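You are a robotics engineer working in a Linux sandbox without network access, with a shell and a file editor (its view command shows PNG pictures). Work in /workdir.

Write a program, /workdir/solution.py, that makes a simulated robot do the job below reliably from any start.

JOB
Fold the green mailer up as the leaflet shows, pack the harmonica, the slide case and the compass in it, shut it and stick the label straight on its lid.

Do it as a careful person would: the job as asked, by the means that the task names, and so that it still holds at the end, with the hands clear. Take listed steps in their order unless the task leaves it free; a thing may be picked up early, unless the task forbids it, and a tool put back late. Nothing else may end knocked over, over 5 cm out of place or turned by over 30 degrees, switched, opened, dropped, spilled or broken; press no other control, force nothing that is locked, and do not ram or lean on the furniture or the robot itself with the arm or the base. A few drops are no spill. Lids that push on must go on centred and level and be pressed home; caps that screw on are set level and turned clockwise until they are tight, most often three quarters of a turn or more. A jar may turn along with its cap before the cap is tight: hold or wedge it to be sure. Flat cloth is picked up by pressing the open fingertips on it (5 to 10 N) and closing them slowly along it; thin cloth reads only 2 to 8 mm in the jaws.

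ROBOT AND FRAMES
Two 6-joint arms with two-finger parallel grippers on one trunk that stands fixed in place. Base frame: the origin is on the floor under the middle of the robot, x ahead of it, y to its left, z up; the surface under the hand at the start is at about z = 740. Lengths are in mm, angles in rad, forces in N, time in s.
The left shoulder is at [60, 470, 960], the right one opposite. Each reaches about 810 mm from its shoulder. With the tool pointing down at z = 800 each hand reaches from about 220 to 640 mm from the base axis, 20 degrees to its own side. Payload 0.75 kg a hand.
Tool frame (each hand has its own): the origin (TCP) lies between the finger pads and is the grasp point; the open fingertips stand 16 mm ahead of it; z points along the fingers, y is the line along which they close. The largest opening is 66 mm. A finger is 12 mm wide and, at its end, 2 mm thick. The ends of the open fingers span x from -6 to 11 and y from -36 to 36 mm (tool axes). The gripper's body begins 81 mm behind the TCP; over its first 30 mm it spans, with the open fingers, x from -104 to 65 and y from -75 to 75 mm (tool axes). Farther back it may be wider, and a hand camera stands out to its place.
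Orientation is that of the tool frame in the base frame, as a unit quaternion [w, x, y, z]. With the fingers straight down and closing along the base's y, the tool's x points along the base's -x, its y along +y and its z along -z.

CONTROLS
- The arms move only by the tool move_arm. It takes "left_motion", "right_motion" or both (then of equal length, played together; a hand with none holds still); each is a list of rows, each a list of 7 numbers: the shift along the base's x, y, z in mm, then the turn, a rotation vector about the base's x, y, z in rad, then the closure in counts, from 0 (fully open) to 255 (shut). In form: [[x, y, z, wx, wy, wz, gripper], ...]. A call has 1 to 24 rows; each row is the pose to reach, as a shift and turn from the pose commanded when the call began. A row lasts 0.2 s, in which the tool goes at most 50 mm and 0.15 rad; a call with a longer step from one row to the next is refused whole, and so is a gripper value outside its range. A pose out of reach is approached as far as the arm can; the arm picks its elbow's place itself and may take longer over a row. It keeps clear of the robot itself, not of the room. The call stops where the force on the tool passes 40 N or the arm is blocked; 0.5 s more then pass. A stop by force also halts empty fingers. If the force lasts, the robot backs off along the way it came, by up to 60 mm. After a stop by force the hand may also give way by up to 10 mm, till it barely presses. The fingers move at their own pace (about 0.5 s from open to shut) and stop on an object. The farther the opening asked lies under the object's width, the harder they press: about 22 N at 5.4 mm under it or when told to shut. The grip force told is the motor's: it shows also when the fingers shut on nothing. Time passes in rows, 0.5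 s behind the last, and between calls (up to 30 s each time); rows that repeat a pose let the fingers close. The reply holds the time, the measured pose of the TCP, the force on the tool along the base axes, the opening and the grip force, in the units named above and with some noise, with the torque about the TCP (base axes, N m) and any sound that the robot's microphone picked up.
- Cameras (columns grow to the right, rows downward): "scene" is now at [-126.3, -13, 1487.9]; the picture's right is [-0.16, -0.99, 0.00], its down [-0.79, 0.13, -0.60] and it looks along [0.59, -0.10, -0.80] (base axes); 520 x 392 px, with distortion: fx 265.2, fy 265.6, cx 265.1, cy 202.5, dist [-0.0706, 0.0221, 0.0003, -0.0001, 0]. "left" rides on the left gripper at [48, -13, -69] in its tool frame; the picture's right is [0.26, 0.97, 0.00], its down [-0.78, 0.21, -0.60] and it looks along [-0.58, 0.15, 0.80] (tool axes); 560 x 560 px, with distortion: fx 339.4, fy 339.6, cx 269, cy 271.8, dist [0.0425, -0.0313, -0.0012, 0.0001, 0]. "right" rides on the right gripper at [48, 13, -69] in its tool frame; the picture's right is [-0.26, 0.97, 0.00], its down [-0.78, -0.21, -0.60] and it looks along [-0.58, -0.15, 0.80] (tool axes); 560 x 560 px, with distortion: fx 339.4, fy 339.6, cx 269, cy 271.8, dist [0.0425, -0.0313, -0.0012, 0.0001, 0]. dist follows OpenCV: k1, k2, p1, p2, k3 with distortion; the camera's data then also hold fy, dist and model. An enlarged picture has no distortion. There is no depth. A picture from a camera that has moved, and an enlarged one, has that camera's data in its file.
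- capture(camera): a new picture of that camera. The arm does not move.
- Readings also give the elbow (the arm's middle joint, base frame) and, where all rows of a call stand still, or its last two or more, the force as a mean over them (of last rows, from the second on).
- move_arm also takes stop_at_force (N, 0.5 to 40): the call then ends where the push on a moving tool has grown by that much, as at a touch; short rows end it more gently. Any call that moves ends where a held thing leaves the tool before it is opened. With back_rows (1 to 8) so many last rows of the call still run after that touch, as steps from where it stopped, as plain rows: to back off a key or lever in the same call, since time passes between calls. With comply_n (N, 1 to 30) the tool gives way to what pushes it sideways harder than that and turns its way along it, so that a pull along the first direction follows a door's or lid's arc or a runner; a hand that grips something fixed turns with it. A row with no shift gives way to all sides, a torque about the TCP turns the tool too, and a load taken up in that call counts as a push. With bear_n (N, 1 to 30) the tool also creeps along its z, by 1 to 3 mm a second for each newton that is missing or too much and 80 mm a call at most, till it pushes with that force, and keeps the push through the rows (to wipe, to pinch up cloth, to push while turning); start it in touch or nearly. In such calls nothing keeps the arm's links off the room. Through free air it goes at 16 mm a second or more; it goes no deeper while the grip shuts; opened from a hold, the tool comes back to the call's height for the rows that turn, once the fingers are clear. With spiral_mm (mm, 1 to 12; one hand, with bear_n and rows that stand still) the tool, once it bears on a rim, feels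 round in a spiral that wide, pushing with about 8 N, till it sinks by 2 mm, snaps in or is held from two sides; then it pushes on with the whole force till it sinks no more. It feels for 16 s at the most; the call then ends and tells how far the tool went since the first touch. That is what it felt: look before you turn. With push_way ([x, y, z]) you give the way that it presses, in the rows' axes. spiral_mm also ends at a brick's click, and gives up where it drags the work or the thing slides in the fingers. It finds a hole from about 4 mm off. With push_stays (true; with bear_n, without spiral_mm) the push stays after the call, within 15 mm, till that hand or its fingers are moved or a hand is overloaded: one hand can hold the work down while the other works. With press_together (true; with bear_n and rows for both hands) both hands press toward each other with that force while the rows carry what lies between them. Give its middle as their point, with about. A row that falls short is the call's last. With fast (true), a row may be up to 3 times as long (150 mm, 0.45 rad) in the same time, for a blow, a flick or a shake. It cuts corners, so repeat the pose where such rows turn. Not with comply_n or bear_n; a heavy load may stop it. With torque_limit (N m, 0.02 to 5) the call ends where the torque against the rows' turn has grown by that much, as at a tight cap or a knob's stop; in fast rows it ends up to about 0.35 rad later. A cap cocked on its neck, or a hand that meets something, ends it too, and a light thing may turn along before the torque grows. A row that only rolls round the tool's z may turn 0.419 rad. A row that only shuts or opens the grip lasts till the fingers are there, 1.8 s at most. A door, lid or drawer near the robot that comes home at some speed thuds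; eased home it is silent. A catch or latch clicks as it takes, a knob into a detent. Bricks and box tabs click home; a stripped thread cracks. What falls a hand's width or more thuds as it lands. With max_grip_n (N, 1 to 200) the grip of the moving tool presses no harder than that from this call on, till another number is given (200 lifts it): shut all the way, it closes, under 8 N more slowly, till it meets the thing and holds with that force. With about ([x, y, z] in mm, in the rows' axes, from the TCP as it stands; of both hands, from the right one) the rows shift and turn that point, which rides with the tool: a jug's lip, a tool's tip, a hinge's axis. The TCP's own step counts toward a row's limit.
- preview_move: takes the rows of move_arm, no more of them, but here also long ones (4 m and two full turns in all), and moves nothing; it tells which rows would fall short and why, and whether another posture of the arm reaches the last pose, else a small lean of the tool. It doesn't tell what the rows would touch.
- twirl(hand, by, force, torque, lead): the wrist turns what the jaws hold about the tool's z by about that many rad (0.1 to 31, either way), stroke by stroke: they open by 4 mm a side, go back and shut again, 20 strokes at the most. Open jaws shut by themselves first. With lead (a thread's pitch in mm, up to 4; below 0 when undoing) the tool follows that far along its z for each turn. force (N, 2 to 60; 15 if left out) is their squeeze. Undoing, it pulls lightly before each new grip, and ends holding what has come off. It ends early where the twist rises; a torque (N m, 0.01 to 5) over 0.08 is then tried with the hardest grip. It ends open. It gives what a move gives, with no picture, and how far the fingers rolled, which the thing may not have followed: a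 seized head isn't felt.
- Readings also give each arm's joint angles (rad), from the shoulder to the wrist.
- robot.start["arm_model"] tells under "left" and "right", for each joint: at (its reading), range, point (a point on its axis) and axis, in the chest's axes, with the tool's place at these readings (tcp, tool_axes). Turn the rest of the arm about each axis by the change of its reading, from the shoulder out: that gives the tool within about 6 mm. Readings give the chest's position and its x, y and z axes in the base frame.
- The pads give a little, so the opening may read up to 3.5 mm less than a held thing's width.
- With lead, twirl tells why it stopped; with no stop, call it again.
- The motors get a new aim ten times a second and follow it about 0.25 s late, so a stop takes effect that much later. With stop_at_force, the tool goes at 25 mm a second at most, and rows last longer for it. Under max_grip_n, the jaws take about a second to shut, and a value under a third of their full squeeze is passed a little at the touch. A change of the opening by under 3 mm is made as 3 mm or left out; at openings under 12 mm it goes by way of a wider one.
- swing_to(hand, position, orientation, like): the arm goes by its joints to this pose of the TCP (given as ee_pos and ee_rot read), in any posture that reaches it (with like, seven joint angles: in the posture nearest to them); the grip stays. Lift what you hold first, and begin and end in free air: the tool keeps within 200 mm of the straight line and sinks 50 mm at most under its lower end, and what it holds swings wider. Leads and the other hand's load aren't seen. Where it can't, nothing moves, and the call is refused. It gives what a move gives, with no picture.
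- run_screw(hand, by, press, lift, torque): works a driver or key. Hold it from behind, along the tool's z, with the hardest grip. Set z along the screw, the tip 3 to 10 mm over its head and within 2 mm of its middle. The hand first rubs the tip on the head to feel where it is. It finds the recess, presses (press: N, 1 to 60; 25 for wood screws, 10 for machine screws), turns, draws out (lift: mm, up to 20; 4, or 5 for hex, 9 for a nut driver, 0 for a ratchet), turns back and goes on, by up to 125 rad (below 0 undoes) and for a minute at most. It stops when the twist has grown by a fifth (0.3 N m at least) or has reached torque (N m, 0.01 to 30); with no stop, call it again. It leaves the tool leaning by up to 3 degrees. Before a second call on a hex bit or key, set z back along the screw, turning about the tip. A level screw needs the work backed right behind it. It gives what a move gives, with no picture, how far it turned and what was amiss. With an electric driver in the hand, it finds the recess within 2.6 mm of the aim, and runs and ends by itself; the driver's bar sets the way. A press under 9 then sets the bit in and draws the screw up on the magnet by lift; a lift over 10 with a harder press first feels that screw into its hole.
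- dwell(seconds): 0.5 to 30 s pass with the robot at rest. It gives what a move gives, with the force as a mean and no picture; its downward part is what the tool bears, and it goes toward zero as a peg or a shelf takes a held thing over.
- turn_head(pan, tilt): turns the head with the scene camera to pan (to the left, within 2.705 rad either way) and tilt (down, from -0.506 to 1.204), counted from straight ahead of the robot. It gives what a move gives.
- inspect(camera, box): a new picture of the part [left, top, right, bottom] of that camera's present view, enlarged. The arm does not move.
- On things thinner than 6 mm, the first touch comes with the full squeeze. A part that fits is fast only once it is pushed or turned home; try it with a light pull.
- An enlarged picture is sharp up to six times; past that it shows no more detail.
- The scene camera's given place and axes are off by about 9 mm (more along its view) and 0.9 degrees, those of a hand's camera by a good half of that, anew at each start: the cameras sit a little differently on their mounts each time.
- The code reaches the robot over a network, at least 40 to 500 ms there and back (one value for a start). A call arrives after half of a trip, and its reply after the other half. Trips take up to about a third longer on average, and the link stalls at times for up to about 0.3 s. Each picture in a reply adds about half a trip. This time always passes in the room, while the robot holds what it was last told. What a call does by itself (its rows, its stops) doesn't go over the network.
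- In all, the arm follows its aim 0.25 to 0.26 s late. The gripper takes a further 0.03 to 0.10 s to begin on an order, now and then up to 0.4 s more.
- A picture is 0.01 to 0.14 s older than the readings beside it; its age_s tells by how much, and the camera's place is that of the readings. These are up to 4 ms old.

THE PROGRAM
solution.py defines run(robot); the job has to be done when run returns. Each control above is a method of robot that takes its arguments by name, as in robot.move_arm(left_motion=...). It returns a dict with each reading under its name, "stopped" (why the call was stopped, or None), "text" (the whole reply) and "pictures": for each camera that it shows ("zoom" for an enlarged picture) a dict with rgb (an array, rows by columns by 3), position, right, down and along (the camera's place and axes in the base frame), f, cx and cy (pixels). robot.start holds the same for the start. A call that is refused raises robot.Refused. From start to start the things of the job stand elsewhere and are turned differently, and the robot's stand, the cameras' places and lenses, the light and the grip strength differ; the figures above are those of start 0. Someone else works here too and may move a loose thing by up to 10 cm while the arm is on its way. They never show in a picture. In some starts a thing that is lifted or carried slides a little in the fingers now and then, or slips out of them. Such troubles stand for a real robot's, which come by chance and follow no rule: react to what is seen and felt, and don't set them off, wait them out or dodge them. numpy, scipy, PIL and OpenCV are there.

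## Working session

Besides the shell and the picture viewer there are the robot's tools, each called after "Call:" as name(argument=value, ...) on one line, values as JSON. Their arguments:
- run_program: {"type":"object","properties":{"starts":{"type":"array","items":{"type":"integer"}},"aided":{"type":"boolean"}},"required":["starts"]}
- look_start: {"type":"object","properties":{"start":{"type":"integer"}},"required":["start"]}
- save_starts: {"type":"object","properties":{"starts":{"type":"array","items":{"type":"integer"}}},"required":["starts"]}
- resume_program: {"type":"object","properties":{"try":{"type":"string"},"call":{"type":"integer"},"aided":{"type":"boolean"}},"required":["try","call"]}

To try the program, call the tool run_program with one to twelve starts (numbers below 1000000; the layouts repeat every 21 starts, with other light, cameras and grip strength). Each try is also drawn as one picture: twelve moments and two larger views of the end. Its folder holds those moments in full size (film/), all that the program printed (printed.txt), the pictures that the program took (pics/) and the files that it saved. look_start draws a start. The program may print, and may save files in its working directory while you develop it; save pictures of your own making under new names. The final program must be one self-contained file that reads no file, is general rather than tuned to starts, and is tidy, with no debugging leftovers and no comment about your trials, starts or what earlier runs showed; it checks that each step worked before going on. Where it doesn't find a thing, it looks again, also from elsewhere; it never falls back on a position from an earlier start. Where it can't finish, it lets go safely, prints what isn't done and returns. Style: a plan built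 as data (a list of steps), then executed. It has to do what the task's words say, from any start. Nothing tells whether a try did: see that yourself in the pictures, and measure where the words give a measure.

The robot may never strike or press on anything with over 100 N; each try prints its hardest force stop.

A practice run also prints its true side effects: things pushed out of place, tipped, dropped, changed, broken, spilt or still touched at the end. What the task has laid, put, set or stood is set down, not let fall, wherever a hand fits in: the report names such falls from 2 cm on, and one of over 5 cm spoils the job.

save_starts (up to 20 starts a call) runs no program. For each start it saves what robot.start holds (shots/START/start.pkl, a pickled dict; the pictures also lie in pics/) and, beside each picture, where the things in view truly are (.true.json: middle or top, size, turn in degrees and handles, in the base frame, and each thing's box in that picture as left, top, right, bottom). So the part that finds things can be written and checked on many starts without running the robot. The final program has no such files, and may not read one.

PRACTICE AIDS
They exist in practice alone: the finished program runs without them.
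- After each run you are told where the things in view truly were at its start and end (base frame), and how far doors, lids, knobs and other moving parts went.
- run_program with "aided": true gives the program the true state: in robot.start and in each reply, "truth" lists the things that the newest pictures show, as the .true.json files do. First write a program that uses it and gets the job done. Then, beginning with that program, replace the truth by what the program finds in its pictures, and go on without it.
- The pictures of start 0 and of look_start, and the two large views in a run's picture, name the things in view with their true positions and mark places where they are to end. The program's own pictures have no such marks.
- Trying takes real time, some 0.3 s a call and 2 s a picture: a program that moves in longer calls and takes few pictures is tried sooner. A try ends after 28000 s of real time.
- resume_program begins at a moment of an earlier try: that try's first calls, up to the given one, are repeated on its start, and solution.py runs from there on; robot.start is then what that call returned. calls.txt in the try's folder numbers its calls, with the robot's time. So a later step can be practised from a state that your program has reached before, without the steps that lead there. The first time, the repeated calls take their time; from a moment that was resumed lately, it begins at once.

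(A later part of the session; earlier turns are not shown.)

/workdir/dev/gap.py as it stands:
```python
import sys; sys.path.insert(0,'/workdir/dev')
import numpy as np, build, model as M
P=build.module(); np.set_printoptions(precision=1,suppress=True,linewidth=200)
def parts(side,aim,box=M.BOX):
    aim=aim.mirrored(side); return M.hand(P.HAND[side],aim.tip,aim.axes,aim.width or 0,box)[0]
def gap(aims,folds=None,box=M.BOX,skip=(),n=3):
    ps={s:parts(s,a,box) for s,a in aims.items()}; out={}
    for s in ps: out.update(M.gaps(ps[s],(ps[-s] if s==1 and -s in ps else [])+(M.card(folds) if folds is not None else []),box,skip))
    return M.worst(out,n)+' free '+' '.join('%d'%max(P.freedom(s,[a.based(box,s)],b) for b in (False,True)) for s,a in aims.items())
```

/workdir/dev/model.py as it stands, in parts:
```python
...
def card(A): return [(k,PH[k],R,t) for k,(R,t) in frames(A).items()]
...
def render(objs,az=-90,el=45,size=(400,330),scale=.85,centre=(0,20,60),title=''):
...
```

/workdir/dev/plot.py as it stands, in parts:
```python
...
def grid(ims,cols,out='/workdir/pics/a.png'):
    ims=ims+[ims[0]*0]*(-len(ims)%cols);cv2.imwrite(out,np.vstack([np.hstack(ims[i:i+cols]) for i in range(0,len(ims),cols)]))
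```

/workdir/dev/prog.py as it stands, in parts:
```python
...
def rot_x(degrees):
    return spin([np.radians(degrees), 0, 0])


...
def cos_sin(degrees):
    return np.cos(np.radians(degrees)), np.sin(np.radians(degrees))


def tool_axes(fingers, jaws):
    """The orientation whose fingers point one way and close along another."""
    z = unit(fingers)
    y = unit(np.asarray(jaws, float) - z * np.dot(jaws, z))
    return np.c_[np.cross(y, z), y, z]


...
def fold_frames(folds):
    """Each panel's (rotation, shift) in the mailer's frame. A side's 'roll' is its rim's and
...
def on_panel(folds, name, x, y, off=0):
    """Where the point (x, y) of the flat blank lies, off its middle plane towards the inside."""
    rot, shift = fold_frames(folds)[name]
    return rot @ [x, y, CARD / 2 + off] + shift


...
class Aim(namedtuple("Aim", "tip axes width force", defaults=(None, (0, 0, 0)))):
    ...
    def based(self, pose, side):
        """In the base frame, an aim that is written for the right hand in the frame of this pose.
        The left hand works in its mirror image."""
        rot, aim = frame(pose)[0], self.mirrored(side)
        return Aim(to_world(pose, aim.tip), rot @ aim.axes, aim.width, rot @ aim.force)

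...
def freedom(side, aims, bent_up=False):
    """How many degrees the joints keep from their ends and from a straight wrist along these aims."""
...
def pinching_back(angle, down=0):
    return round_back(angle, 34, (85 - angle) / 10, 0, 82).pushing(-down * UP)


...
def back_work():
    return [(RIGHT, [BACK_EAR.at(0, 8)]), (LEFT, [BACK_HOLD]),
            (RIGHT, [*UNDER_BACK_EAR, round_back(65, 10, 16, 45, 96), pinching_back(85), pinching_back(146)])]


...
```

```bash
cd /workdir; for s in 11 0; do grep -E "LOOK|PEEK|END" runs/092_start$s/trace.txt | awk '$1>150' | cut -c1-175; echo; done
```

```text
168 LOOK 389,6,-88.4 d[-0.   0.2 -0.4] F=84/? B=77/? L=3/? rbe=6/? rr=0/1+0 
168 END 3 raise the back wall True 389,6,-88.4 d[-0.   0.2 -0.4] F=84/? B=77/? L=3/? rbe=6/? rr=0/1+0
169 LOOK 389,6,-88.4 d[-0.2 -0.  -0.4] F=84/? B=77/? L=3/? rbe=6/? rr=0/1+0 
173 LOOK 389,6,-88.5 d[ 0.1  0.2 -0.4] F=84/83 B=77/80 L=3/0 lr=0/0+-1 rbe=6/? 
176 LOOK 389,6,-88.4 d[-0.8 -0.4 -0.3] F=84/83 B=77/80 L=3/0 rbe=6/? 
200 LOOK 389,6,-88.3 d[ 0.  -0.3 -0.3] F=77/? B=66/? L=3/? rfe=89/? rbe=90/? rr=0/1+0 
200 END 4 fold the right ears in True 389,6,-88.3 d[ 0.  -0.3 -0.3] F=77/? B=66/? L=3/? rfe=89/? rbe=90/? rr=0/1+0
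201 LOOK 389,6,-88.3 d[-0.  -0.3 -0.3] F=77/? B=66/? L=3/? rfe=89/? rbe=90/? rr=0/1+0 
205 LOOK 389,6,-88.2 d[ 0.1 -0.3 -0.1] F=77/76 B=64/70 L=3/0 rfe=89/89 rbe=90/89 rr=0/1+-1 
208 LOOK 389,6,-88.2 d[ 0.  -0.1 -0.2] F=77/76 B=65/70 L=3/0 rfe=89/89 rbe=90/89 rr=0/1+0 
232 LOOK 389,5,-88.5 d[-0.3  0.1 -0.4] F=75/? B=62/? L=3/? lfe=90/91 lbe=91/? rfe=89/89 rbe=90/? rr=0/1+0 
232 END 5 fold the left ears in True 389,5,-88.5 d[-0.3  0.1 -0.4] F=75/? B=62/? L=3/? lfe=90/91 lbe=91/? rfe=89/89 rbe=90/? rr=0/1+0
233 LOOK 389,5,-88.4 d[-0.4  0.  -0.4] F=75/? B=62/? L=3/? lfe=90/91 lbe=91/? rfe=89/89 rbe=90/? rr=0/1+0 
237 LOOK 389,5,-88.5 d[-0.3 -0.1 -0.5] F=75/74 B=61/67 L=3/0 lfe=90/91 lbe=91/91 rfe=89/89 rbe=90/89 
240 LOOK 390,4,-88.4 d[ 0.3  0.  -0.3] F=75/74 B=62/67 L=3/0 lfe=90/91 lbe=91/91 rfe=89/89 rbe=90/89 
250 LOOK 389,4,-88.4 d[-0.   0.3 -0.4] F=76/74 B=62/67 L=3/? lfe=90/91 lbe=91/91 lr=0/0+-1 rfe=89/89 rbe=90/? rr=18/4+13 
255 PEEK 90 F=74 lfe=91 rfe=89 B=67 ro=89 lbe=91 rt=7 ri=15 rbe=89 x=392 y=6 yaw=-88
257 PEEK c0 F=74 lfe=91 rfe=112 B=67 ro=95 lbe=91 rt=9 ri=15 rbe=104 x=392 y=6 yaw=-88
259 PEEK c1 F=71 lfe=91 rfe=142 B=66 ro=102 lbe=91 rt=13 ri=16 rbe=129 x=392 y=6 yaw=-88
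261 PEEK creased F=66 lfe=91 rfe=147 B=63 ro=106 lbe=91 rt=9 ri=18 rbe=142 x=392 y=6 yaw=-88
265 LOOK 390,4,-88.3 d[ 0.5 -0.6 -0.3] F=68/67 B=57/62 L=3/? lfe=90/91 lbe=91/91 lr=0/0+-1 rfe=89/89 rbe=90/? ro=58/? rr=23/5+13 
265 END 6 crease the right side True 390,4,-88.3 d[ 0.5 -0.6 -0.3] F=68/67 B=57/62 L=3/? lfe=90/91 lbe=91/91 lr=0/0+-1 rfe=89/89 rbe=90/? ro=58/? rr=23/5+13
274 PEEK on ears F=84 lfe=92 lbe=94 rt=5 ri=13 x=392 y=6 yaw=-88
281 PEEK level lfe=94 rfe=92 ro=90 lbe=96 rt=72 ri=39 rbe=95 x=392 y=6 yaw=-88
283 PEEK 32 lfe=95 rfe=89 ro=89 lbe=97 rt=72 ri=82 rbe=91 x=392 y=7 yaw=-88
288 PEEK 24 lfe=91 rfe=89 ro=88 lbe=91 rt=70 ri=92 rbe=89 x=392 y=8 yaw=-88
290 PEEK shut lfe=92 rfe=89 ro=90 lbe=92 rt=69 ri=110 rbe=89 x=391 y=9 yaw=-89
292 PEEK 5 lfe=92 rfe=89 ro=90 lbe=91 rt=69 ri=110 rbe=89 x=391 y=9 yaw=-89
294 PEEK -2 lfe=92 rfe=89 ro=90 lbe=91 rt=71 ri=108 rbe=89 x=391 y=9 yaw=-89
296 PEEK -8 lfe=92 rfe=90 ro=90 lbe=91 rt=73 ri=106 rbe=90 x=391 y=9 yaw=-89
298 PEEK -14 lfe=92 rfe=90 ro=90 lbe=91 rt=75 ri=105 rbe=90 x=391 y=9 yaw=-89
310 LOOK 389,8,-89.1 d[-0.1 -0.4 -0.1] F=84/? B=79/? L=3/? lfe=91/91 lbe=92/? rfe=89/? rbe=90/? ro=61/? rr=107/41+66 
318 PEEK on ears F=92 lfe=90 B=80 lbe=88 x=396 y=7 yaw=-90
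325 PEEK level lfe=98 rfe=90 ro=72 lbe=88 rt=108 ri=-9 rbe=106 x=404 y=11 yaw=-86
338 END 7 lock the right side False 389,8,-89.1 d[-0.1 -0.4 -0.1] F=84/? B=79/? L=3/? lfe=91/91 lbe=92/? rfe=89/? rbe=90/? ro=61/? rr=107/41+66

151 LOOK 371,-29,-90.8 d[-1.3  0.6  0.2] F=85/84 lfe=0/-5 lr=0/0+-1 rfe=0/-5 
161 LOOK 370,-27,-90.0 d[-1.2 -0.2 -0. ] F=85/84 lfe=0/-5 lr=0/0+-1 rfe=0/-5 rbe=30/30 rr=0/0+-1 
186 LOOK 373,-24,-91.3 d[-0.8  0.  -0.3] F=84/? B=78/? L=4/? rfe=0/-3 rbe=9/5 
186 END 3 raise the back wall True 373,-24,-91.3 d[-0.8  0.  -0.3] F=84/? B=78/? L=4/? rfe=0/-3 rbe=9/5
187 LOOK 373,-24,-91.3 d[-0.9  0.2 -0.3] F=84/? B=78/? L=4/? rfe=0/-3 rbe=9/5 
190 LOOK 374,-23,-91.3 d[-0.7  0.3 -0.3] F=84/? B=78/? L=4/? lfe=0/-5 lr=0/0+-1 rfe=0/-3 rbe=9/5 rr=0/0+-1 
193 LOOK 374,-23,-91.3 d[-0.1 -0.  -0.3] F=84/? B=78/? L=4/? lfe=0/-5 rfe=0/-3 rbe=9/5 
198 LOOK 378,-36,-90.3 d[-0.7  0.   0.7] F=84/? B=74/? L=4/? rfe=0/-3 rbe=9/5 
202 LOOK 378,-35,-90.3 d[-0.7  0.2  0.7] F=84/84 B=74/76 L=4/0 lfe=0/-5 lr=0/0+-1 rbe=9/? 
205 LOOK 379,-37,-90.3 d[-0.1  0.2 -0.3] F=84/84 B=74/76 L=4/0 lfe=0/-5 rfe=0/-3 rbe=9/? 
229 LOOK 378,-37,-90.2 d[-0.9 -0.5 -0.2] F=77/? B=67/? L=4/? rfe=90/88 rbe=92/90 
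229 END 4 fold the right ears in True 378,-37,-90.2 d[-0.9 -0.5 -0.2] F=77/? B=67/? L=4/? rfe=90/88 rbe=92/90
230 LOOK 378,-37,-90.3 d[-0.8 -0.5 -0.3] F=77/? B=67/? L=4/? rfe=90/88 rbe=92/90 
233 LOOK 379,-37,-90.3 d[-0.7 -0.4 -0.3] F=77/? B=67/? L=4/? lfe=0/-5 lr=0/0+-1 rfe=90/88 rbe=92/90 rr=0/0+-1 
236 LOOK 380,-38,-90.3 d[-0.5 -0.   0.7] F=77/? B=67/? L=4/? lfe=0/-5 rfe=90/88 rbe=92/90 
242 LOOK 417,-77,-90.2 d[-0.4  0.  -0.2] F=77/76 B=67/? L=4/? lr=0/-1+0 rfe=90/88 rbe=92/90 
246 LOOK 417,-77,-90.3 d[-0.4 -0.2 -0.3] F=77/76 B=67/69 L=4/0 rfe=90/88 rbe=92/90 rr=0/0+-1 
249 LOOK 418,-76,-90.3 d[-0.6 -0.3  0.8] F=77/76 B=67/69 L=4/0 lfe=0/-5 rfe=90/88 rbe=92/90 
271 LOOK 418,-75,-90.4 d[-0.6 -0.5  0.6] F=77/77 B=65/? L=4/? lfe=91/? lbe=94/? lr=0/-1+0 rfe=90/88 rbe=92/90 
271 END 5 fold the left ears in True 418,-75,-90.4 d[-0.6 -0.5  0.6] F=77/77 B=65/? L=4/? lfe=91/? lbe=94/? lr=0/-1+0 rfe=90/88 rbe=92/90
272 LOOK 417,-75,-90.4 d[-0.8 -0.6  0.6] F=78/77 B=65/? L=4/? lfe=91/? lbe=94/? lr=0/-1+0 rfe=90/88 rbe=92/90 
276 LOOK 418,-75,-90.4 d[-0.7 -0.5  0.6] F=78/? B=65/? L=4/? lfe=91/91 lbe=94/93 lr=0/0+-1 rfe=90/88 rbe=92/90 rr=0/0+-1 
279 LOOK 419,-77,-90.5 d[-0.1 -0.   0.5] F=77/? B=65/? L=4/? lfe=91/91 lbe=94/93 rfe=90/88 rbe=92/90 
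285 LOOK 389,-71,-90.6 d[-0.1 -0.6  0.5] F=78/77 B=65/? L=4/? lfe=91/? lbe=94/? lr=0/-1+0 rfe=90/88 rbe=92/90 
289 LOOK 389,-71,-90.5 d[-0.1 -0.6  0.5] F=77/77 B=65/68 L=4/0 lfe=91/91 lbe=94/93 rfe=90/88 rbe=92/90 
292 LOOK 390,-72,-90.6 d[-0.4 -0.5  0.5] F=77/77 B=65/68 L=4/0 lfe=91/91 lbe=94/93 rfe=90/88 rbe=92/90 
302 LOOK 390,-71,-90.4 d[-0.6 -0.8  0.6] F=78/77 B=65/68 L=4/? lfe=91/91 lbe=94/93 lr=0/0+-1 rfe=90/88 rbe=92/? rr=15/1+16 
307 PEEK 90 F=77 lfe=91 rfe=93 ro=91 B=68 lbe=93 rt=3 ri=18 rbe=92 x=385 y=-74 yaw=-91
309 PEEK c0 F=75 lfe=91 rfe=126 ro=97 B=68 lbe=93 rt=6 ri=18 rbe=108 x=385 y=-74 yaw=-91
311 PEEK c1 F=72 lfe=91 rfe=146 ro=102 B=66 lbe=93 rt=10 ri=20 rbe=129 x=385 y=-74 yaw=-91
313 PEEK creased F=65 lfe=91 rfe=149 ro=107 B=63 lbe=93 rt=5 ri=21 rbe=147 x=385 y=-74 yaw=-91
317 LOOK 390,-71,-90.4 d[-0.6 -0.7  0.6] F=69/68 B=59/61 L=4/? lfe=91/91 lbe=94/93 lr=0/0+-1 rfe=90/89 rbe=92/? ro=59/? rr=21/1+16 
317 END 6 crease the right side True 390,-71,-90.4 d[-0.6 -0.7  0.6] F=69/68 B=59/61 L=4/? lfe=91/91 lbe=94/93 lr=0/0+-1 rfe=90/89 rbe=92/? ro=59/? rr=21/1+16
325 PEEK on ears F=84 lfe=93 B=80 lbe=95 ri=16 x=385 y=-74 yaw=-91
332 PEEK level lfe=95 rfe=93 ro=90 lbe=97 rt=68 ri=46 rbe=95 x=385 y=-74 yaw=-91
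334 PEEK 32 lfe=96 rfe=89 ro=90 lbe=98 rt=68 ri=86 rbe=92 x=385 y=-72 yaw=-91
339 PEEK 24 lfe=98 rfe=89 ro=88 lbe=100 rt=66 ri=96 rbe=89 x=385 y=-71 yaw=-91
341 PEEK shut lfe=99 rfe=89 ro=89 lbe=101 rt=70 ri=109 rbe=89 x=385 y=-70 yaw=-91
343 PEEK 5 lfe=99 rfe=89 ro=89 lbe=100 rt=70 ri=110 rbe=89 x=385 y=-70 yaw=-91
345 PEEK -2 lfe=99 rfe=89 ro=90 lbe=100 rt=72 ri=108 rbe=89 x=384 y=-71 yaw=-91
347 PEEK -8 lfe=99 rfe=90 ro=90 lbe=100 rt=73 ri=106 rbe=90 x=384 y=-71 yaw=-91
349 PEEK -14 lfe=99 rfe=90 ro=90 lbe=100 rt=75 ri=105 rbe=90 x=384 y=-70 yaw=-92
361 LOOK 390,-67,-91.5 d[0.5 0.3 0.5] F=85/? B=77/? L=4/? lfe=92/? lbe=94/? lr=0/-1+0 rfe=90/89 rbe=92/87 ro=61/61 rr=107/42+65 
369 PEEK on ears F=92 lfe=90 B=79 lbe=92 x=390 y=-73 yaw=-92
388 END 7 lock the right side False 390,-67,-91.5 d[0.5 0.3 0.5] F=85/? B=77/? L=4/? lfe=92/? lbe=94/? lr=0/-1+0 rfe=90/89 rbe=92/87 ro=61/61 rr=107/42+65
```

```bash
cd /workdir; for s in 0 7 11 3; do echo "== $s"; grep -E "raise_back:(137[2-9]|138[0-6])" runs/092_start$s/trace.txt | grep -v -E "inspect|capture" | head -8 | sed -E 's/^([0-9]+) [0-9]+ /\1 /; s/\[ +/[/g; s/ +/ /g' | cut -c1-170; done; ls runs/092_start3/ runs/092_start3/film; sed -n 1,200p dev/model.py
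```

```text
== 0
160 raise_back:1372 |r [142 83 115] e[-0.3 0.7 0.1] f[1 -1 -3] w66/0 
165 raise_back:1376 |r [130 94 33] e[1.6 -0.1 -0.1] f[2 -5 3] w66/0 
166 raise_back:1378 |r [82 96 32] e[0.3 -1.7 0.9] f[2 5 -4] w66/0 
167 raise_back:1380 |r [91 55 46] e[0.9 -0.7 -1.9] f[5 7 0] w47/3 
168 raise_back:1382>wait:379 |l [0 19 10] e[-0.2 -0.9 3.9] f[2 1 26] w0/17 |r [91 54 46] e[0.8 -1.8 -1.7] f[3 6 2] w47/2 
169 raise_back:1383 |r [79 94 40] e[5.3 6.9 5.3] f[10 -7 15] w46/0 
170 raise_back:1384 |r [84 50 40] e[2.1 -0.3 -5. ] f[1 2 -6] w23/2 
171 raise_back:1386 |r [85 58 41] e[3.3 -2. -3.7] f[6 -9 3] w2/22 
== 7
188 raise_back:1372 |r [141 83 115] e[-0.6 0.5 0.1] f[0 -1 -3] w66/0 
197 raise_back:1372 |r [140 83 116] e[-1.6 1.2 1. ] f[0 0 -3] w66/0 
202 raise_back:1376 |r [131 94 33] e[2.1 -0.7 -0.9] f[2 -5 4] w66/0 
203 raise_back:1377>settle:471 |r [128 95 33] e[-0.3 0.7 -0.1] f[3 -5 2] w66/0 
204 raise_back:1378 |r [81 97 32] e[-0.6 -0.2 0.8] f[2 6 -6] w66/1 
205 raise_back:1380 |r [92 54 44] e[2.1 -1.9 -3.9] f[4 7 0] w46/4 
206 raise_back:1382>wait:379 |l [3 21 7] e[-3.6 -1.5 1.6] f[-2 -1 28] w0/25 |r [92 54 44] e[2. -2.3 -4. ] f[3 6 2] w46/3 
207 raise_back:1383 |r [80 95 39] e[6.2 8.1 4.1] f[10 -6 14] w44/0 
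== 11
142 raise_back:1372 |r [140 83 115] e[-1.8 0.5 -0.2] f[1 -2 -3] w66/0 
147 raise_back:1376 |r [128 95 32] e[-0.5 0.2 -1.5] f[3 -5 4] w66/0 
148 raise_back:1378 |r [82 97 30] e[0.6 -0.8 -1.2] f[1 8 -6] w66/0 
149 raise_back:1380 |r [93 54 43] e[3. -1.6 -5. ] f[6 5 1] w47/4 
150 raise_back:1382>wait:379 |l [1 19 6] e[-3. -2.1 -0.2] f[0 1 25] w0/18 |r [93 54 43] e[3.1 -2.1 -4.8] f[5 6 1] w46/4 
151 raise_back:1383 |r [76 91 36] e[2.8 3.7 1.3] f[6 -7 8] w45/0 
152 raise_back:1384 |r [84 52 40] e[2.5 1.2 -4.8] f[2 3 -6] w22/2 
153 raise_back:1386 |r [83 62 45] e[1.4 1.8 0.5] f[3 -6 3] w2/25 
== 3
147 raise_back:1372 |r [142 82 114] e[0.4 -0. -0.9] f[1 -1 -3] w66/0 
152 raise_back:1376 |r [129 94 33] e[0.9 -0.5 -0.6] f[3 -6 4] w66/0 
153 raise_back:1378 |r [84 97 28] e[2.7 -0.9 -3.6] f[3 7 -6] w66/0 
154 raise_back:1380 |r [84 48 47] e[-6.1 -8.3 -1. ] f[0 3 2] w47/0 
155 raise_back:1382>wait:379 |l [1 19 5] e[-2.2 -2.1 -0.8] f[1 1 24] w0/18 |r [84 46 46] e[-5.8 -10. -2.2] f[0 1 2] w46/0 
156 raise_back:1383 |r [87 98 34] e[13.7 10.8 -1. ] f[14 -8 10] w44/2 
157 raise_back:1384 |r [81 47 43] e[-1.2 -4.1 -2.1] f[2 0 -4] w22/0 
158 raise_back:1386 |r [79 58 46] e[-3.1 -2.2 1.9] f[3 -9 6] w0/19 
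runs/092_start3/:
calls.txt
film
film.png
log.pkl
pics
printed.txt
snap_130.pkl
snap_2.pkl
snap_203.pkl
snap_72.pkl
snap_88.pkl
solution.py
trace.txt

runs/092_start3/film:
00_0s.png
01_16s.png
02_40s.png
03_59s.png
04_82s.png
05_100s.png
06_126s.png
07_172s.png
08_226s.png
09_265s.png
10_332s.png
11_395s.png
from geo import *
import cv2
from scipy.spatial import ConvexHull
TH=1.4
def mir(p,s): return [(s*x,y) for x,y in p]
PANELS={'base':(None,None,None,[(-98,-56.5),(98,-56.5),(98,56.5),(-98,56.5)]),
 'F':('base',(0,-56.5),(0,-1),[(-96,-56.5),(96,-56.5),(96,-115.3),(-96,-115.3)]),
 'B':('base',(0,56.5),(0,1),[(-96,56.5),(96,56.5),(96,115),(-96,115)]),
 'L':('B',(0,115),(0,1),[(-88,115),(88,115),(88,224.5),(-88,224.5)]),
 'T':('L',(0,224.5),(0,1),[(83,224.5),(83,254),(76,271),(59,278),(-59,278),(-76,271),(-83,254),(-83,224.5)])}
for c,s in (('r',1),('l',-1)):
    ear=[(95,60.5),(148,61),(148,97.8),(122.5,111.8),(95,113.8)]
    PANELS[c+'fe']=('F',(s*95,0),(s,0),[(s*x,-y) for x,y in ear]); PANELS[c+'be']=('B',(s*95,0),(s,0),mir(ear,s))
    PANELS[c+'o']=('base',(s*98.2,0),(s,0),mir([(98.2,-58),(156.2,-58),(156.2,58),(98.2,58)],s))
    PANELS[c+'t']=(c+'o',(s*156.2,0),(s,0),mir([(156.2,-54),(163,-54),(163,54),(156.2,54)],s))
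    PANELS[c+'i']=(c+'t',(s*163,0),(s,0),mir([(163,-54),(220.5,-51),(220.5,51),(163,54)],s))
    PANELS[c+'w']=('L',(s*87,0),(s,0),mir([(87,118),(96,118.5),(105,123.5),(115,133.5),(126,147.5),(137,164),(137,201.5),(87,219)],s))
def frames(A):
    T={'base':(np.eye(3),np.zeros(3))}
    for k,(par,pt,out,_) in PANELS.items():
        if par is None: continue
        a=A.get(k,A.get(k[1:],0) if k[0] in 'rl' else 0)
        r=rv(np.cross([*out,0],[0,0,1])*np.radians(a)); c=np.array([*pt,TH]); R,t=T[par]
        T[k]=(R@r,R@(c-r@c)+t)
    return T
def on(A,k,x,y,dz=0):
    R,t=frames(A)[k]; return R@[x,y,TH+dz]+t
class Hull:
    def __init__(s,V,step=7):
        s.V=np.array(V,float); h=ConvexHull(s.V); s.eq=np.unique(h.equations.round(5),axis=0)
        s.faces=[];E=set()
        for e in s.eq:
            i=np.nonzero(abs(s.V@e[:3]+e[3])<.05)[0]; c=s.V[i].mean(0); u=unit(s.V[i[0]]-c); v=np.cross(e[:3],u)
            i=i[np.argsort(np.arctan2((s.V[i]-c)@v,(s.V[i]-c)@u))]; s.faces.append(i)
            E|={tuple(sorted((a,b))) for a,b in zip(i,np.roll(i,1))}
        s.P=np.vstack([np.linspace(s.V[a],s.V[b],int(np.linalg.norm(s.V[a]-s.V[b])/step)+2) for a,b in E])
        s.c=s.V.mean(0); s.r=np.linalg.norm(s.V-s.c,axis=1).max()
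    def d(s,X): return (X@s.eq[:,:3].T+s.eq[:,3]).max(1)
def boxv(x,y,z): return [(a,b,c) for a in x for b in y for c in z]
def octa(c,r): return [np.array(c)+r*np.array(v) for v in boxv((-1,1),(-.5,.5),(-.5,.5))+boxv((-.5,.5),(-1,1),(-.5,.5))+boxv((-.5,.5),(-.5,.5),(-1,1))]
PH={k:Hull([(x,y,z) for x,y in v[3] for z in (0,2*TH)]) for k,v in PANELS.items()}
def finger(s): return Hull(boxv((-3.5,8.5),(0,2*s),(16,))+boxv((-28,28),(8*s,26*s),(-54,))+boxv((-20,20),(8*s,26*s),(-81,)),5)
PARTS={'f+':finger(1),'f-':finger(-1),'rail':Hull(boxv((-22,20),(-75,75),(-105,-81))),'body':Hull(boxv((-28,28),(-35,35),(-225,-105)),12),
 'd405':Hull(boxv((-125,-68),(-21,21),(-142,-92))),'brk':Hull(boxv((-68,-25),(-15,15),(-135,-110))),'cam':Hull(octa((0,0,0),15)),'arm':Hull(boxv((-28,28),(-30,30),(0,300)),15)}
TIP=np.array([2.5,0,16.])
def toW(box): return rv([0,0,box[2]]),np.array([box[0],box[1],740.])
BOX=(365,0,-np.pi/2)
def hand(h,p,R,w,box=BOX):
    """p: tip centre in the box frame, w: opening. returns parts and the arm's margins"""
    o=np.asarray(p,float)-R@TIP; out=[]
    for k,H in PARTS.items():
        if k=='arm': continue
        d={'f+':[0,w/2,0],'f-':[0,-w/2,0],'cam':[49,-13 if h=='left' else 13,-78]}.get(k,[0,0,0])
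        out.append((h[0]+':'+k,H,R,o+R@d))
    Rb,tb=toW(box); q,d=ik(h,Rb@o+tb,Rb@R); m={'reach':595-d}
    if q is not None:
        q=q[0]; m['joint']=np.degrees(np.minimum(q-LO,HI-q).min()); m['q']=np.degrees(q)
        _,_,P,_=fk(h,q,True); wr=Rb.T@(P[4]-tb); el=Rb.T@(P[2]-tb)
        out.append((h[0]+':arm',PARTS['arm'],tool(el-wr,np.cross(el-wr,[0,0,1])),wr))
    return out,m
def card(A): return [(k,PH[k],R,t) for k,(R,t) in frames(A).items()]
def dist(a,b,cut=40):
    _,H,R,t=a;_,G,S,u=b
    if np.linalg.norm(R@H.c+t-S@G.c-u)>H.r+G.r+cut: return cut
    return min(cut,G.d((H.P@R.T+t-u)@S).min(),H.d((G.P@S.T+u-t)@R).min())
def gaps(parts,others=(),box=BOX,skip=(),cut=40):
    out={}; Rb,tb=toW(box)
    for a in parts:
        X=a[1].P@a[2].T+a[3]; Xw=X@Rb.T+tb
        if a[0][2]!='f': out[a[0]+'/table']=X[:,2].min()
        out[a[0]+'/robot']=np.maximum(Xw[:,0]-180,Xw[:,2]-885).min()
        for b in others:
            k=a[0]+'/'+b[0]
            if not any(s in k for s in skip): out[k]=dist(a,b,cut)
    return out
def worst(g,n=3): return ' '.join('%s=%d'%(k,g[k]) for k in sorted(g,key=g.get)[:n] if g[k]<40)
def render(objs,az=-90,el=45,size=(400,330),scale=.85,centre=(0,20,60),title=''):
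    a,e=np.radians([az,el]); v=np.array([np.cos(a)*np.cos(e),np.sin(a)*np.cos(e),np.sin(e)]); r=np.array([-np.sin(a),np.cos(a),0]); u=np.cross(v,r)
    W,Hh=size; im=np.full((Hh,W,3),235,np.uint8); Z=np.full((Hh,W),-1e9); gx,gy=np.meshgrid(np.arange(W),np.arange(Hh))
    for name,H,R,t in objs:
        V=H.V@R.T+t-centre; S=np.c_[W/2+V@r*scale,Hh/2-V@u*scale]
        col=np.array((70,170,60) if ':' not in name else (200,120,90) if name[0]=='l' else (90,110,210))
        for f,eq in zip(H.faces,H.eq):
            n=R@eq[:3]
            if n@v<1e-3: continue
            m=np.zeros((Hh,W),np.uint8); cv2.fillConvexPoly(m,np.int32(S[f].round()),1); cv2.polylines(m,[np.int32(S[f].round())],True,2)
            z=(n@V[f[0]]-(n@r)*(gx-W/2)/scale-(n@u)*(Hh/2-gy)/scale)/(n@v); z=np.clip(z,(V[f]@v).min(),(V[f]@v).max())
            k=(m>0)&(z>Z); Z[k]=z[k]; im[k]=col*(.55+.45*abs(n@unit([.3,-.5,.8]))); im[k&(m==2)]=col*.35
    cv2.putText(im,title,(3,12),0,.4,(0,0,0),1); return im
def grid(ims,cols,out='/workdir/pics/a.png'):
    ims=ims+[ims[0]*0]*(-len(ims)%cols);cv2.imwrite(out,np.vstack([np.hstack(ims[i:i+cols]) for i in range(0,len(ims),cols)]))
def ln(az,tilt,yaxis):
    a,t,y=np.radians([az,tilt,yaxis])
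    return tool(-np.array([np.cos(a)*np.sin(t),np.sin(a)*np.sin(t),np.cos(t)]),[np.cos(y),np.sin(y),0])
```

```bash
cd /workdir
cat > /tmp/a.py <<'E'
import sys; sys.path.insert(0,'/workdir/dev')
from gap import *
EAR="right back ear"
def round_ear(wall, ear, out=12, off=0, width=0, least=0):
    point = P.on_panel({"back": wall, EAR: ear}, EAR, 95 + out, 92, off)
    rot = P.fold_frames({"back": wall, EAR: max(ear, least)})[EAR][0]
    axes = P.rot_x(-max(0, wall - 125) / 2) @ rot @ P.tool_axes([*np.negative(P.cos_sin(34)), 0], P.UP)
    return P.Aim(np.maximum(point,[0,-99,5]) + axes[:, 1] * width / 2, axes, width)
def ear_at(w): return np.interp(w,(0,20,85,146),(50,45,0,-6))
ims=[]
seq=[('far',0,31,round_ear(0,31,80,-18,66,37)),('in',0,31,round_ear(0,31,25,-8,66,37)),('half',0,45,round_ear(0,45,16,-3,35))]+[(str(w),w,ear_at(w),round_ear(w,ear_at(w))) for w in (0,20,40,60,85,110,130,146)]
for n,w,e,a in seq:
    aims={1:a}
    if w<=85: aims[-1]=P.BACK_HOLD
    print(n,a.tip,gap(aims,dict(F=84,B=w,rbe=e),box=(385,0,-np.pi/2),skip=('rbe','l:f+/base','l:f-/base'),n=5))
    ims.append(M.render(M.card(dict(F=84,B=w,rbe=e))+sum([parts(s,x) for s,x in aims.items()],[]),az=-40,el=30,title=n))
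M.grid(ims,4)
for x in (350,380,410):
    print(x,[ [int(P.freedom(1,[s[3].based((x,y,-np.pi/2),1) for s in seq],b)) for b in (False,True)] for y in (-90,-45,0,45,90)])
    print('old',[ [int(P.freedom(1,[s.based((x,y,-np.pi/2),1) for s in P.back_work()[-1][1]],b)) for b in (False,True)] for y in (-90,-45,0,45,90)])
E
python3 /tmp/a.py
```

```text
far [153.   92.   53.5] l:rail/F=17 l:f+/F=18 l:rail/lfe=18 l:f-/F=19 l:d405/F=20 free 4 20
in [100.7  92.   33.8] r:rail/table=14 r:f-/B=16 l:rail/F=17 l:f+/F=18 l:rail/lfe=18 free -3 20
half [96.1 92.  23. ] r:f-/B=9 r:f-/rw=14 r:rail/table=17 l:rail/F=17 r:f-/L=18 free -6 20
0 [102.7  92.   10.6] r:f+/B=5 r:f-/B=5 r:d405/table=11 r:f+/L=12 r:f-/rw=12 free -8 20
20 [103.5  87.   21.5] r:f+/B=5 r:f-/B=5 r:f-/rw=12 r:f+/rw=13 r:f+/L=13 free 13 20
40 [105.3  79.7  29. ] r:f+/B=5 r:f-/B=6 r:f-/rw=11 r:f+/rw=12 r:f+/L=14 free 21 20
60 [106.5  71.2  33.9] r:f+/B=6 r:f-/B=6 r:f+/rw=11 r:f-/rw=12 r:f+/L=16 free 24 20
85 [107.   59.6  36.8] r:f+/B=7 r:f-/B=7 r:f+/rw=12 r:f-/rw=12 l:rail/F=17 free 26 20
110 [107.   44.8  34.9] r:f+/B=7 r:f-/B=7 r:f+/rw=12 r:f-/rw=12 r:f+/L=18 free 30
130 [107.   34.4  29.2] r:f+/B=7 r:f-/B=7 r:rail/ri=9 r:cam/ri=11 r:f+/rw=12 free 29
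146 [106.9  27.8  22.3] r:rail/table=-3 r:rail/ri=-1 r:cam/ri=2 r:cam/table=4 r:f+/B=7 free 27
350 [[-54, 5], [-52, 0], [-51, -5], [-49, -13], [-90, -90]]
old [[-47, 27], [-45, 26], [-44, 25], [-42, 23], [-41, 21]]
380 [[-50, 1], [-49, -4], [-47, -12], [-90, -90], [-90, -90]]
old [[-43, 25], [-41, 24], [-40, 22], [-38, 20], [-36, 17]]
410 [[-46, -4], [-90, -90], [-90, -90], [-90, -90], [-90, -90]]
old [[-38, 21], [-37, 20], [-35, 19], [-33, 16], [-31, 13]]
```

View /workdir/pics/a.png

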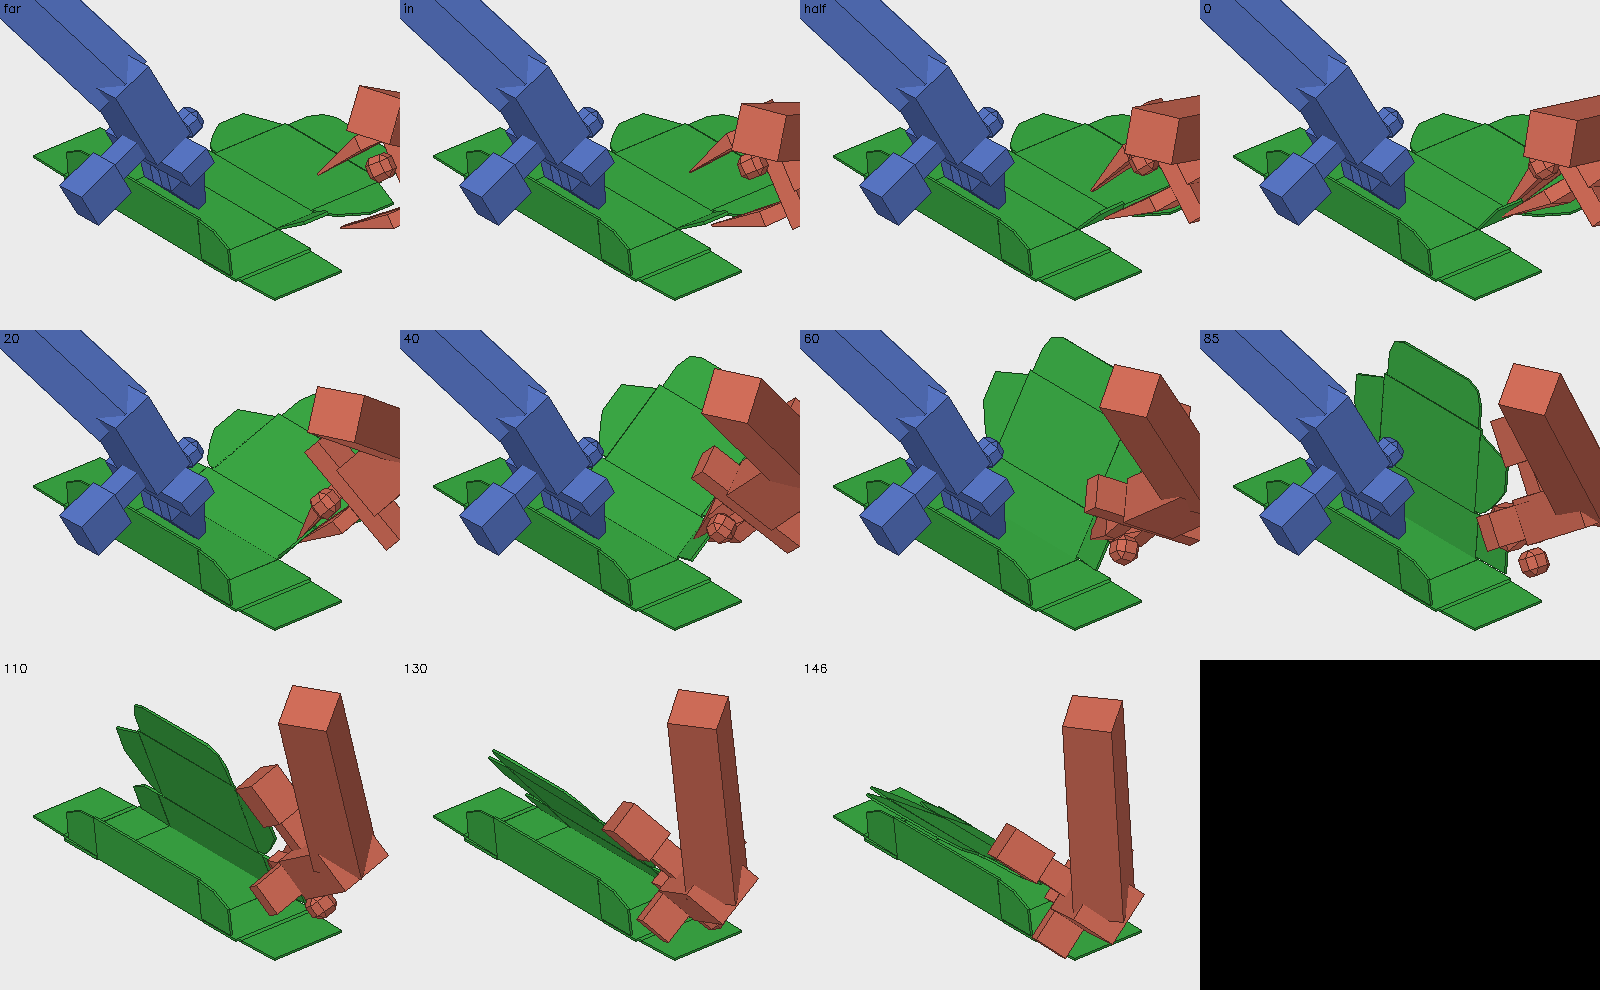

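```bash
cd /workdir; cat > /tmp/a.py <<'E'
import sys; sys.path.insert(0,'/workdir/dev')
from gap import *
EAR="right back ear"
def round_ear(wall, ear=None, out=11, off=0, width=0):
    slant, swing = (np.interp(wall,(0,20,45,60,85,146),v) for v in ((48,42,28,17,0,-6),(0,0,8,17,34,34)))
    ear = slant if ear is None else ear
    point = P.on_panel({"back": wall, EAR: ear}, EAR, 95 + out, 98, off)
    rot = P.fold_frames({"back": wall, EAR: max(ear, slant-width/4)})[EAR][0]
    axes = P.rot_x(-max(0, wall - 125) / 2) @ rot @ P.tool_axes([*np.negative(P.cos_sin(swing)), 0], P.UP)
    return P.Aim(np.maximum(point,[0,-99,5]) + axes[:, 1] * width / 2, axes, width)
def ear_at(w): return np.interp(w,(0,20,45,60,85,146),(48,42,28,17,0,-6))
ims=[]
seq=[('far',0,31,round_ear(0,31,70,-22,66)),('in',0,31,round_ear(0,31,22,-7,66)),('half',0,42,round_ear(0,42,14,-2,30))]+[(str(w),w,ear_at(w),round_ear(w)) for w in (0,20,45,60,72,85,110,130,146)]
for n,w,e,a in seq:
    aims={1:a}
    if w<=85: aims[-1]=P.BACK_HOLD
    print(n,a.tip,gap(aims,dict(F=84,B=w,rbe=e),box=(385,0,-np.pi/2),skip=('rbe','l:f+/base','l:f-/base','/B','/F','lfe'),n=5))
for x in (350,380,410):
    print(x,[ [int(P.freedom(1,[s[3].based((x,y,-np.pi/2),1) for s in seq],b)) for b in (False,True)] for y in (-90,-45,0,45,90)])
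print(gap({1:P.pinching_back(146)},dict(F=84,B=146),box=(385,0,-np.pi/2),skip=('rbe','/B'),n=5))
E
python3 /tmp/a.py
```

```text
far [149.1  98.   46.7] r:f-/ri=26 l:rail/rfe=27 r:f-/ro=28 r:f-/rt=30 r:rail/table=33 free 24 20
in [100.2  98.   34.9] r:f-/ro=19 r:f-/ri=19 r:f-/rw=20 r:f-/rt=20 r:rail/table=21 free 21 20
half [96.7 98.  20.4] r:f-/rw=17 r:f-/L=18 r:f+/rw=22 r:f+/L=22 r:f-/ro=23 free 21 20
0 [102.4  98.    9.6] r:f+/L=12 r:f-/L=14 r:f+/rw=14 r:f-/rw=15 r:f-/ro=24 free 22 20
20 [103.2  93.   22.5] r:f+/L=13 r:f-/L=15 r:f+/rw=15 r:f-/rw=16 r:rail/ri=22 free 27 20
45 [104.7  82.2  34.4] r:f+/rw=14 r:f+/L=15 r:f-/L=15 r:f-/rw=16 r:rail/table=17 free 25 20
60 [105.5  74.5  38.9] r:f+/rw=13 r:f+/L=15 r:f-/rw=15 r:f-/L=15 r:cam/ri=24 free 23 20
72 [105.9  67.7  41.4] r:f+/rw=12 r:f-/rw=13 r:f+/L=15 r:f-/L=15 r:cam/ri=27 free 24 20
85 [106.   60.1  42.7] r:f+/rw=7 r:f-/rw=7 r:f+/L=14 r:f-/L=14 r:d405/rw=20 free 26 20
110 [106.   42.7  40.6] r:f-/rw=7 r:f+/rw=7 r:f-/L=14 r:f+/L=14 r:d405/rw=20 free 31
130 [106.   30.5  33.7] r:f-/rw=7 r:f+/rw=8 r:f-/L=14 r:f+/L=14 r:rail/ri=16 free 31
146 [105.9  22.7  25.6] r:rail/ri=3 r:rail/table=6 r:f+/rw=8 r:f-/rw=9 r:cam/ri=13 free 29
350 [[-53, 28], [-51, 25], [-49, 18], [-48, 10], [-47, 1]]
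380 [[-48, 25], [-47, 20], [-45, 13], [-44, 5], [-42, -3]]
410 [[-43, 20], [-42, 15], [-41, 8], [-39, 1], [-37, -7]]
r:f+/rw=-9 r:f+/L=-1 r:f-/L=3 r:f-/rw=4 r:rail/ri=6 free 29
```

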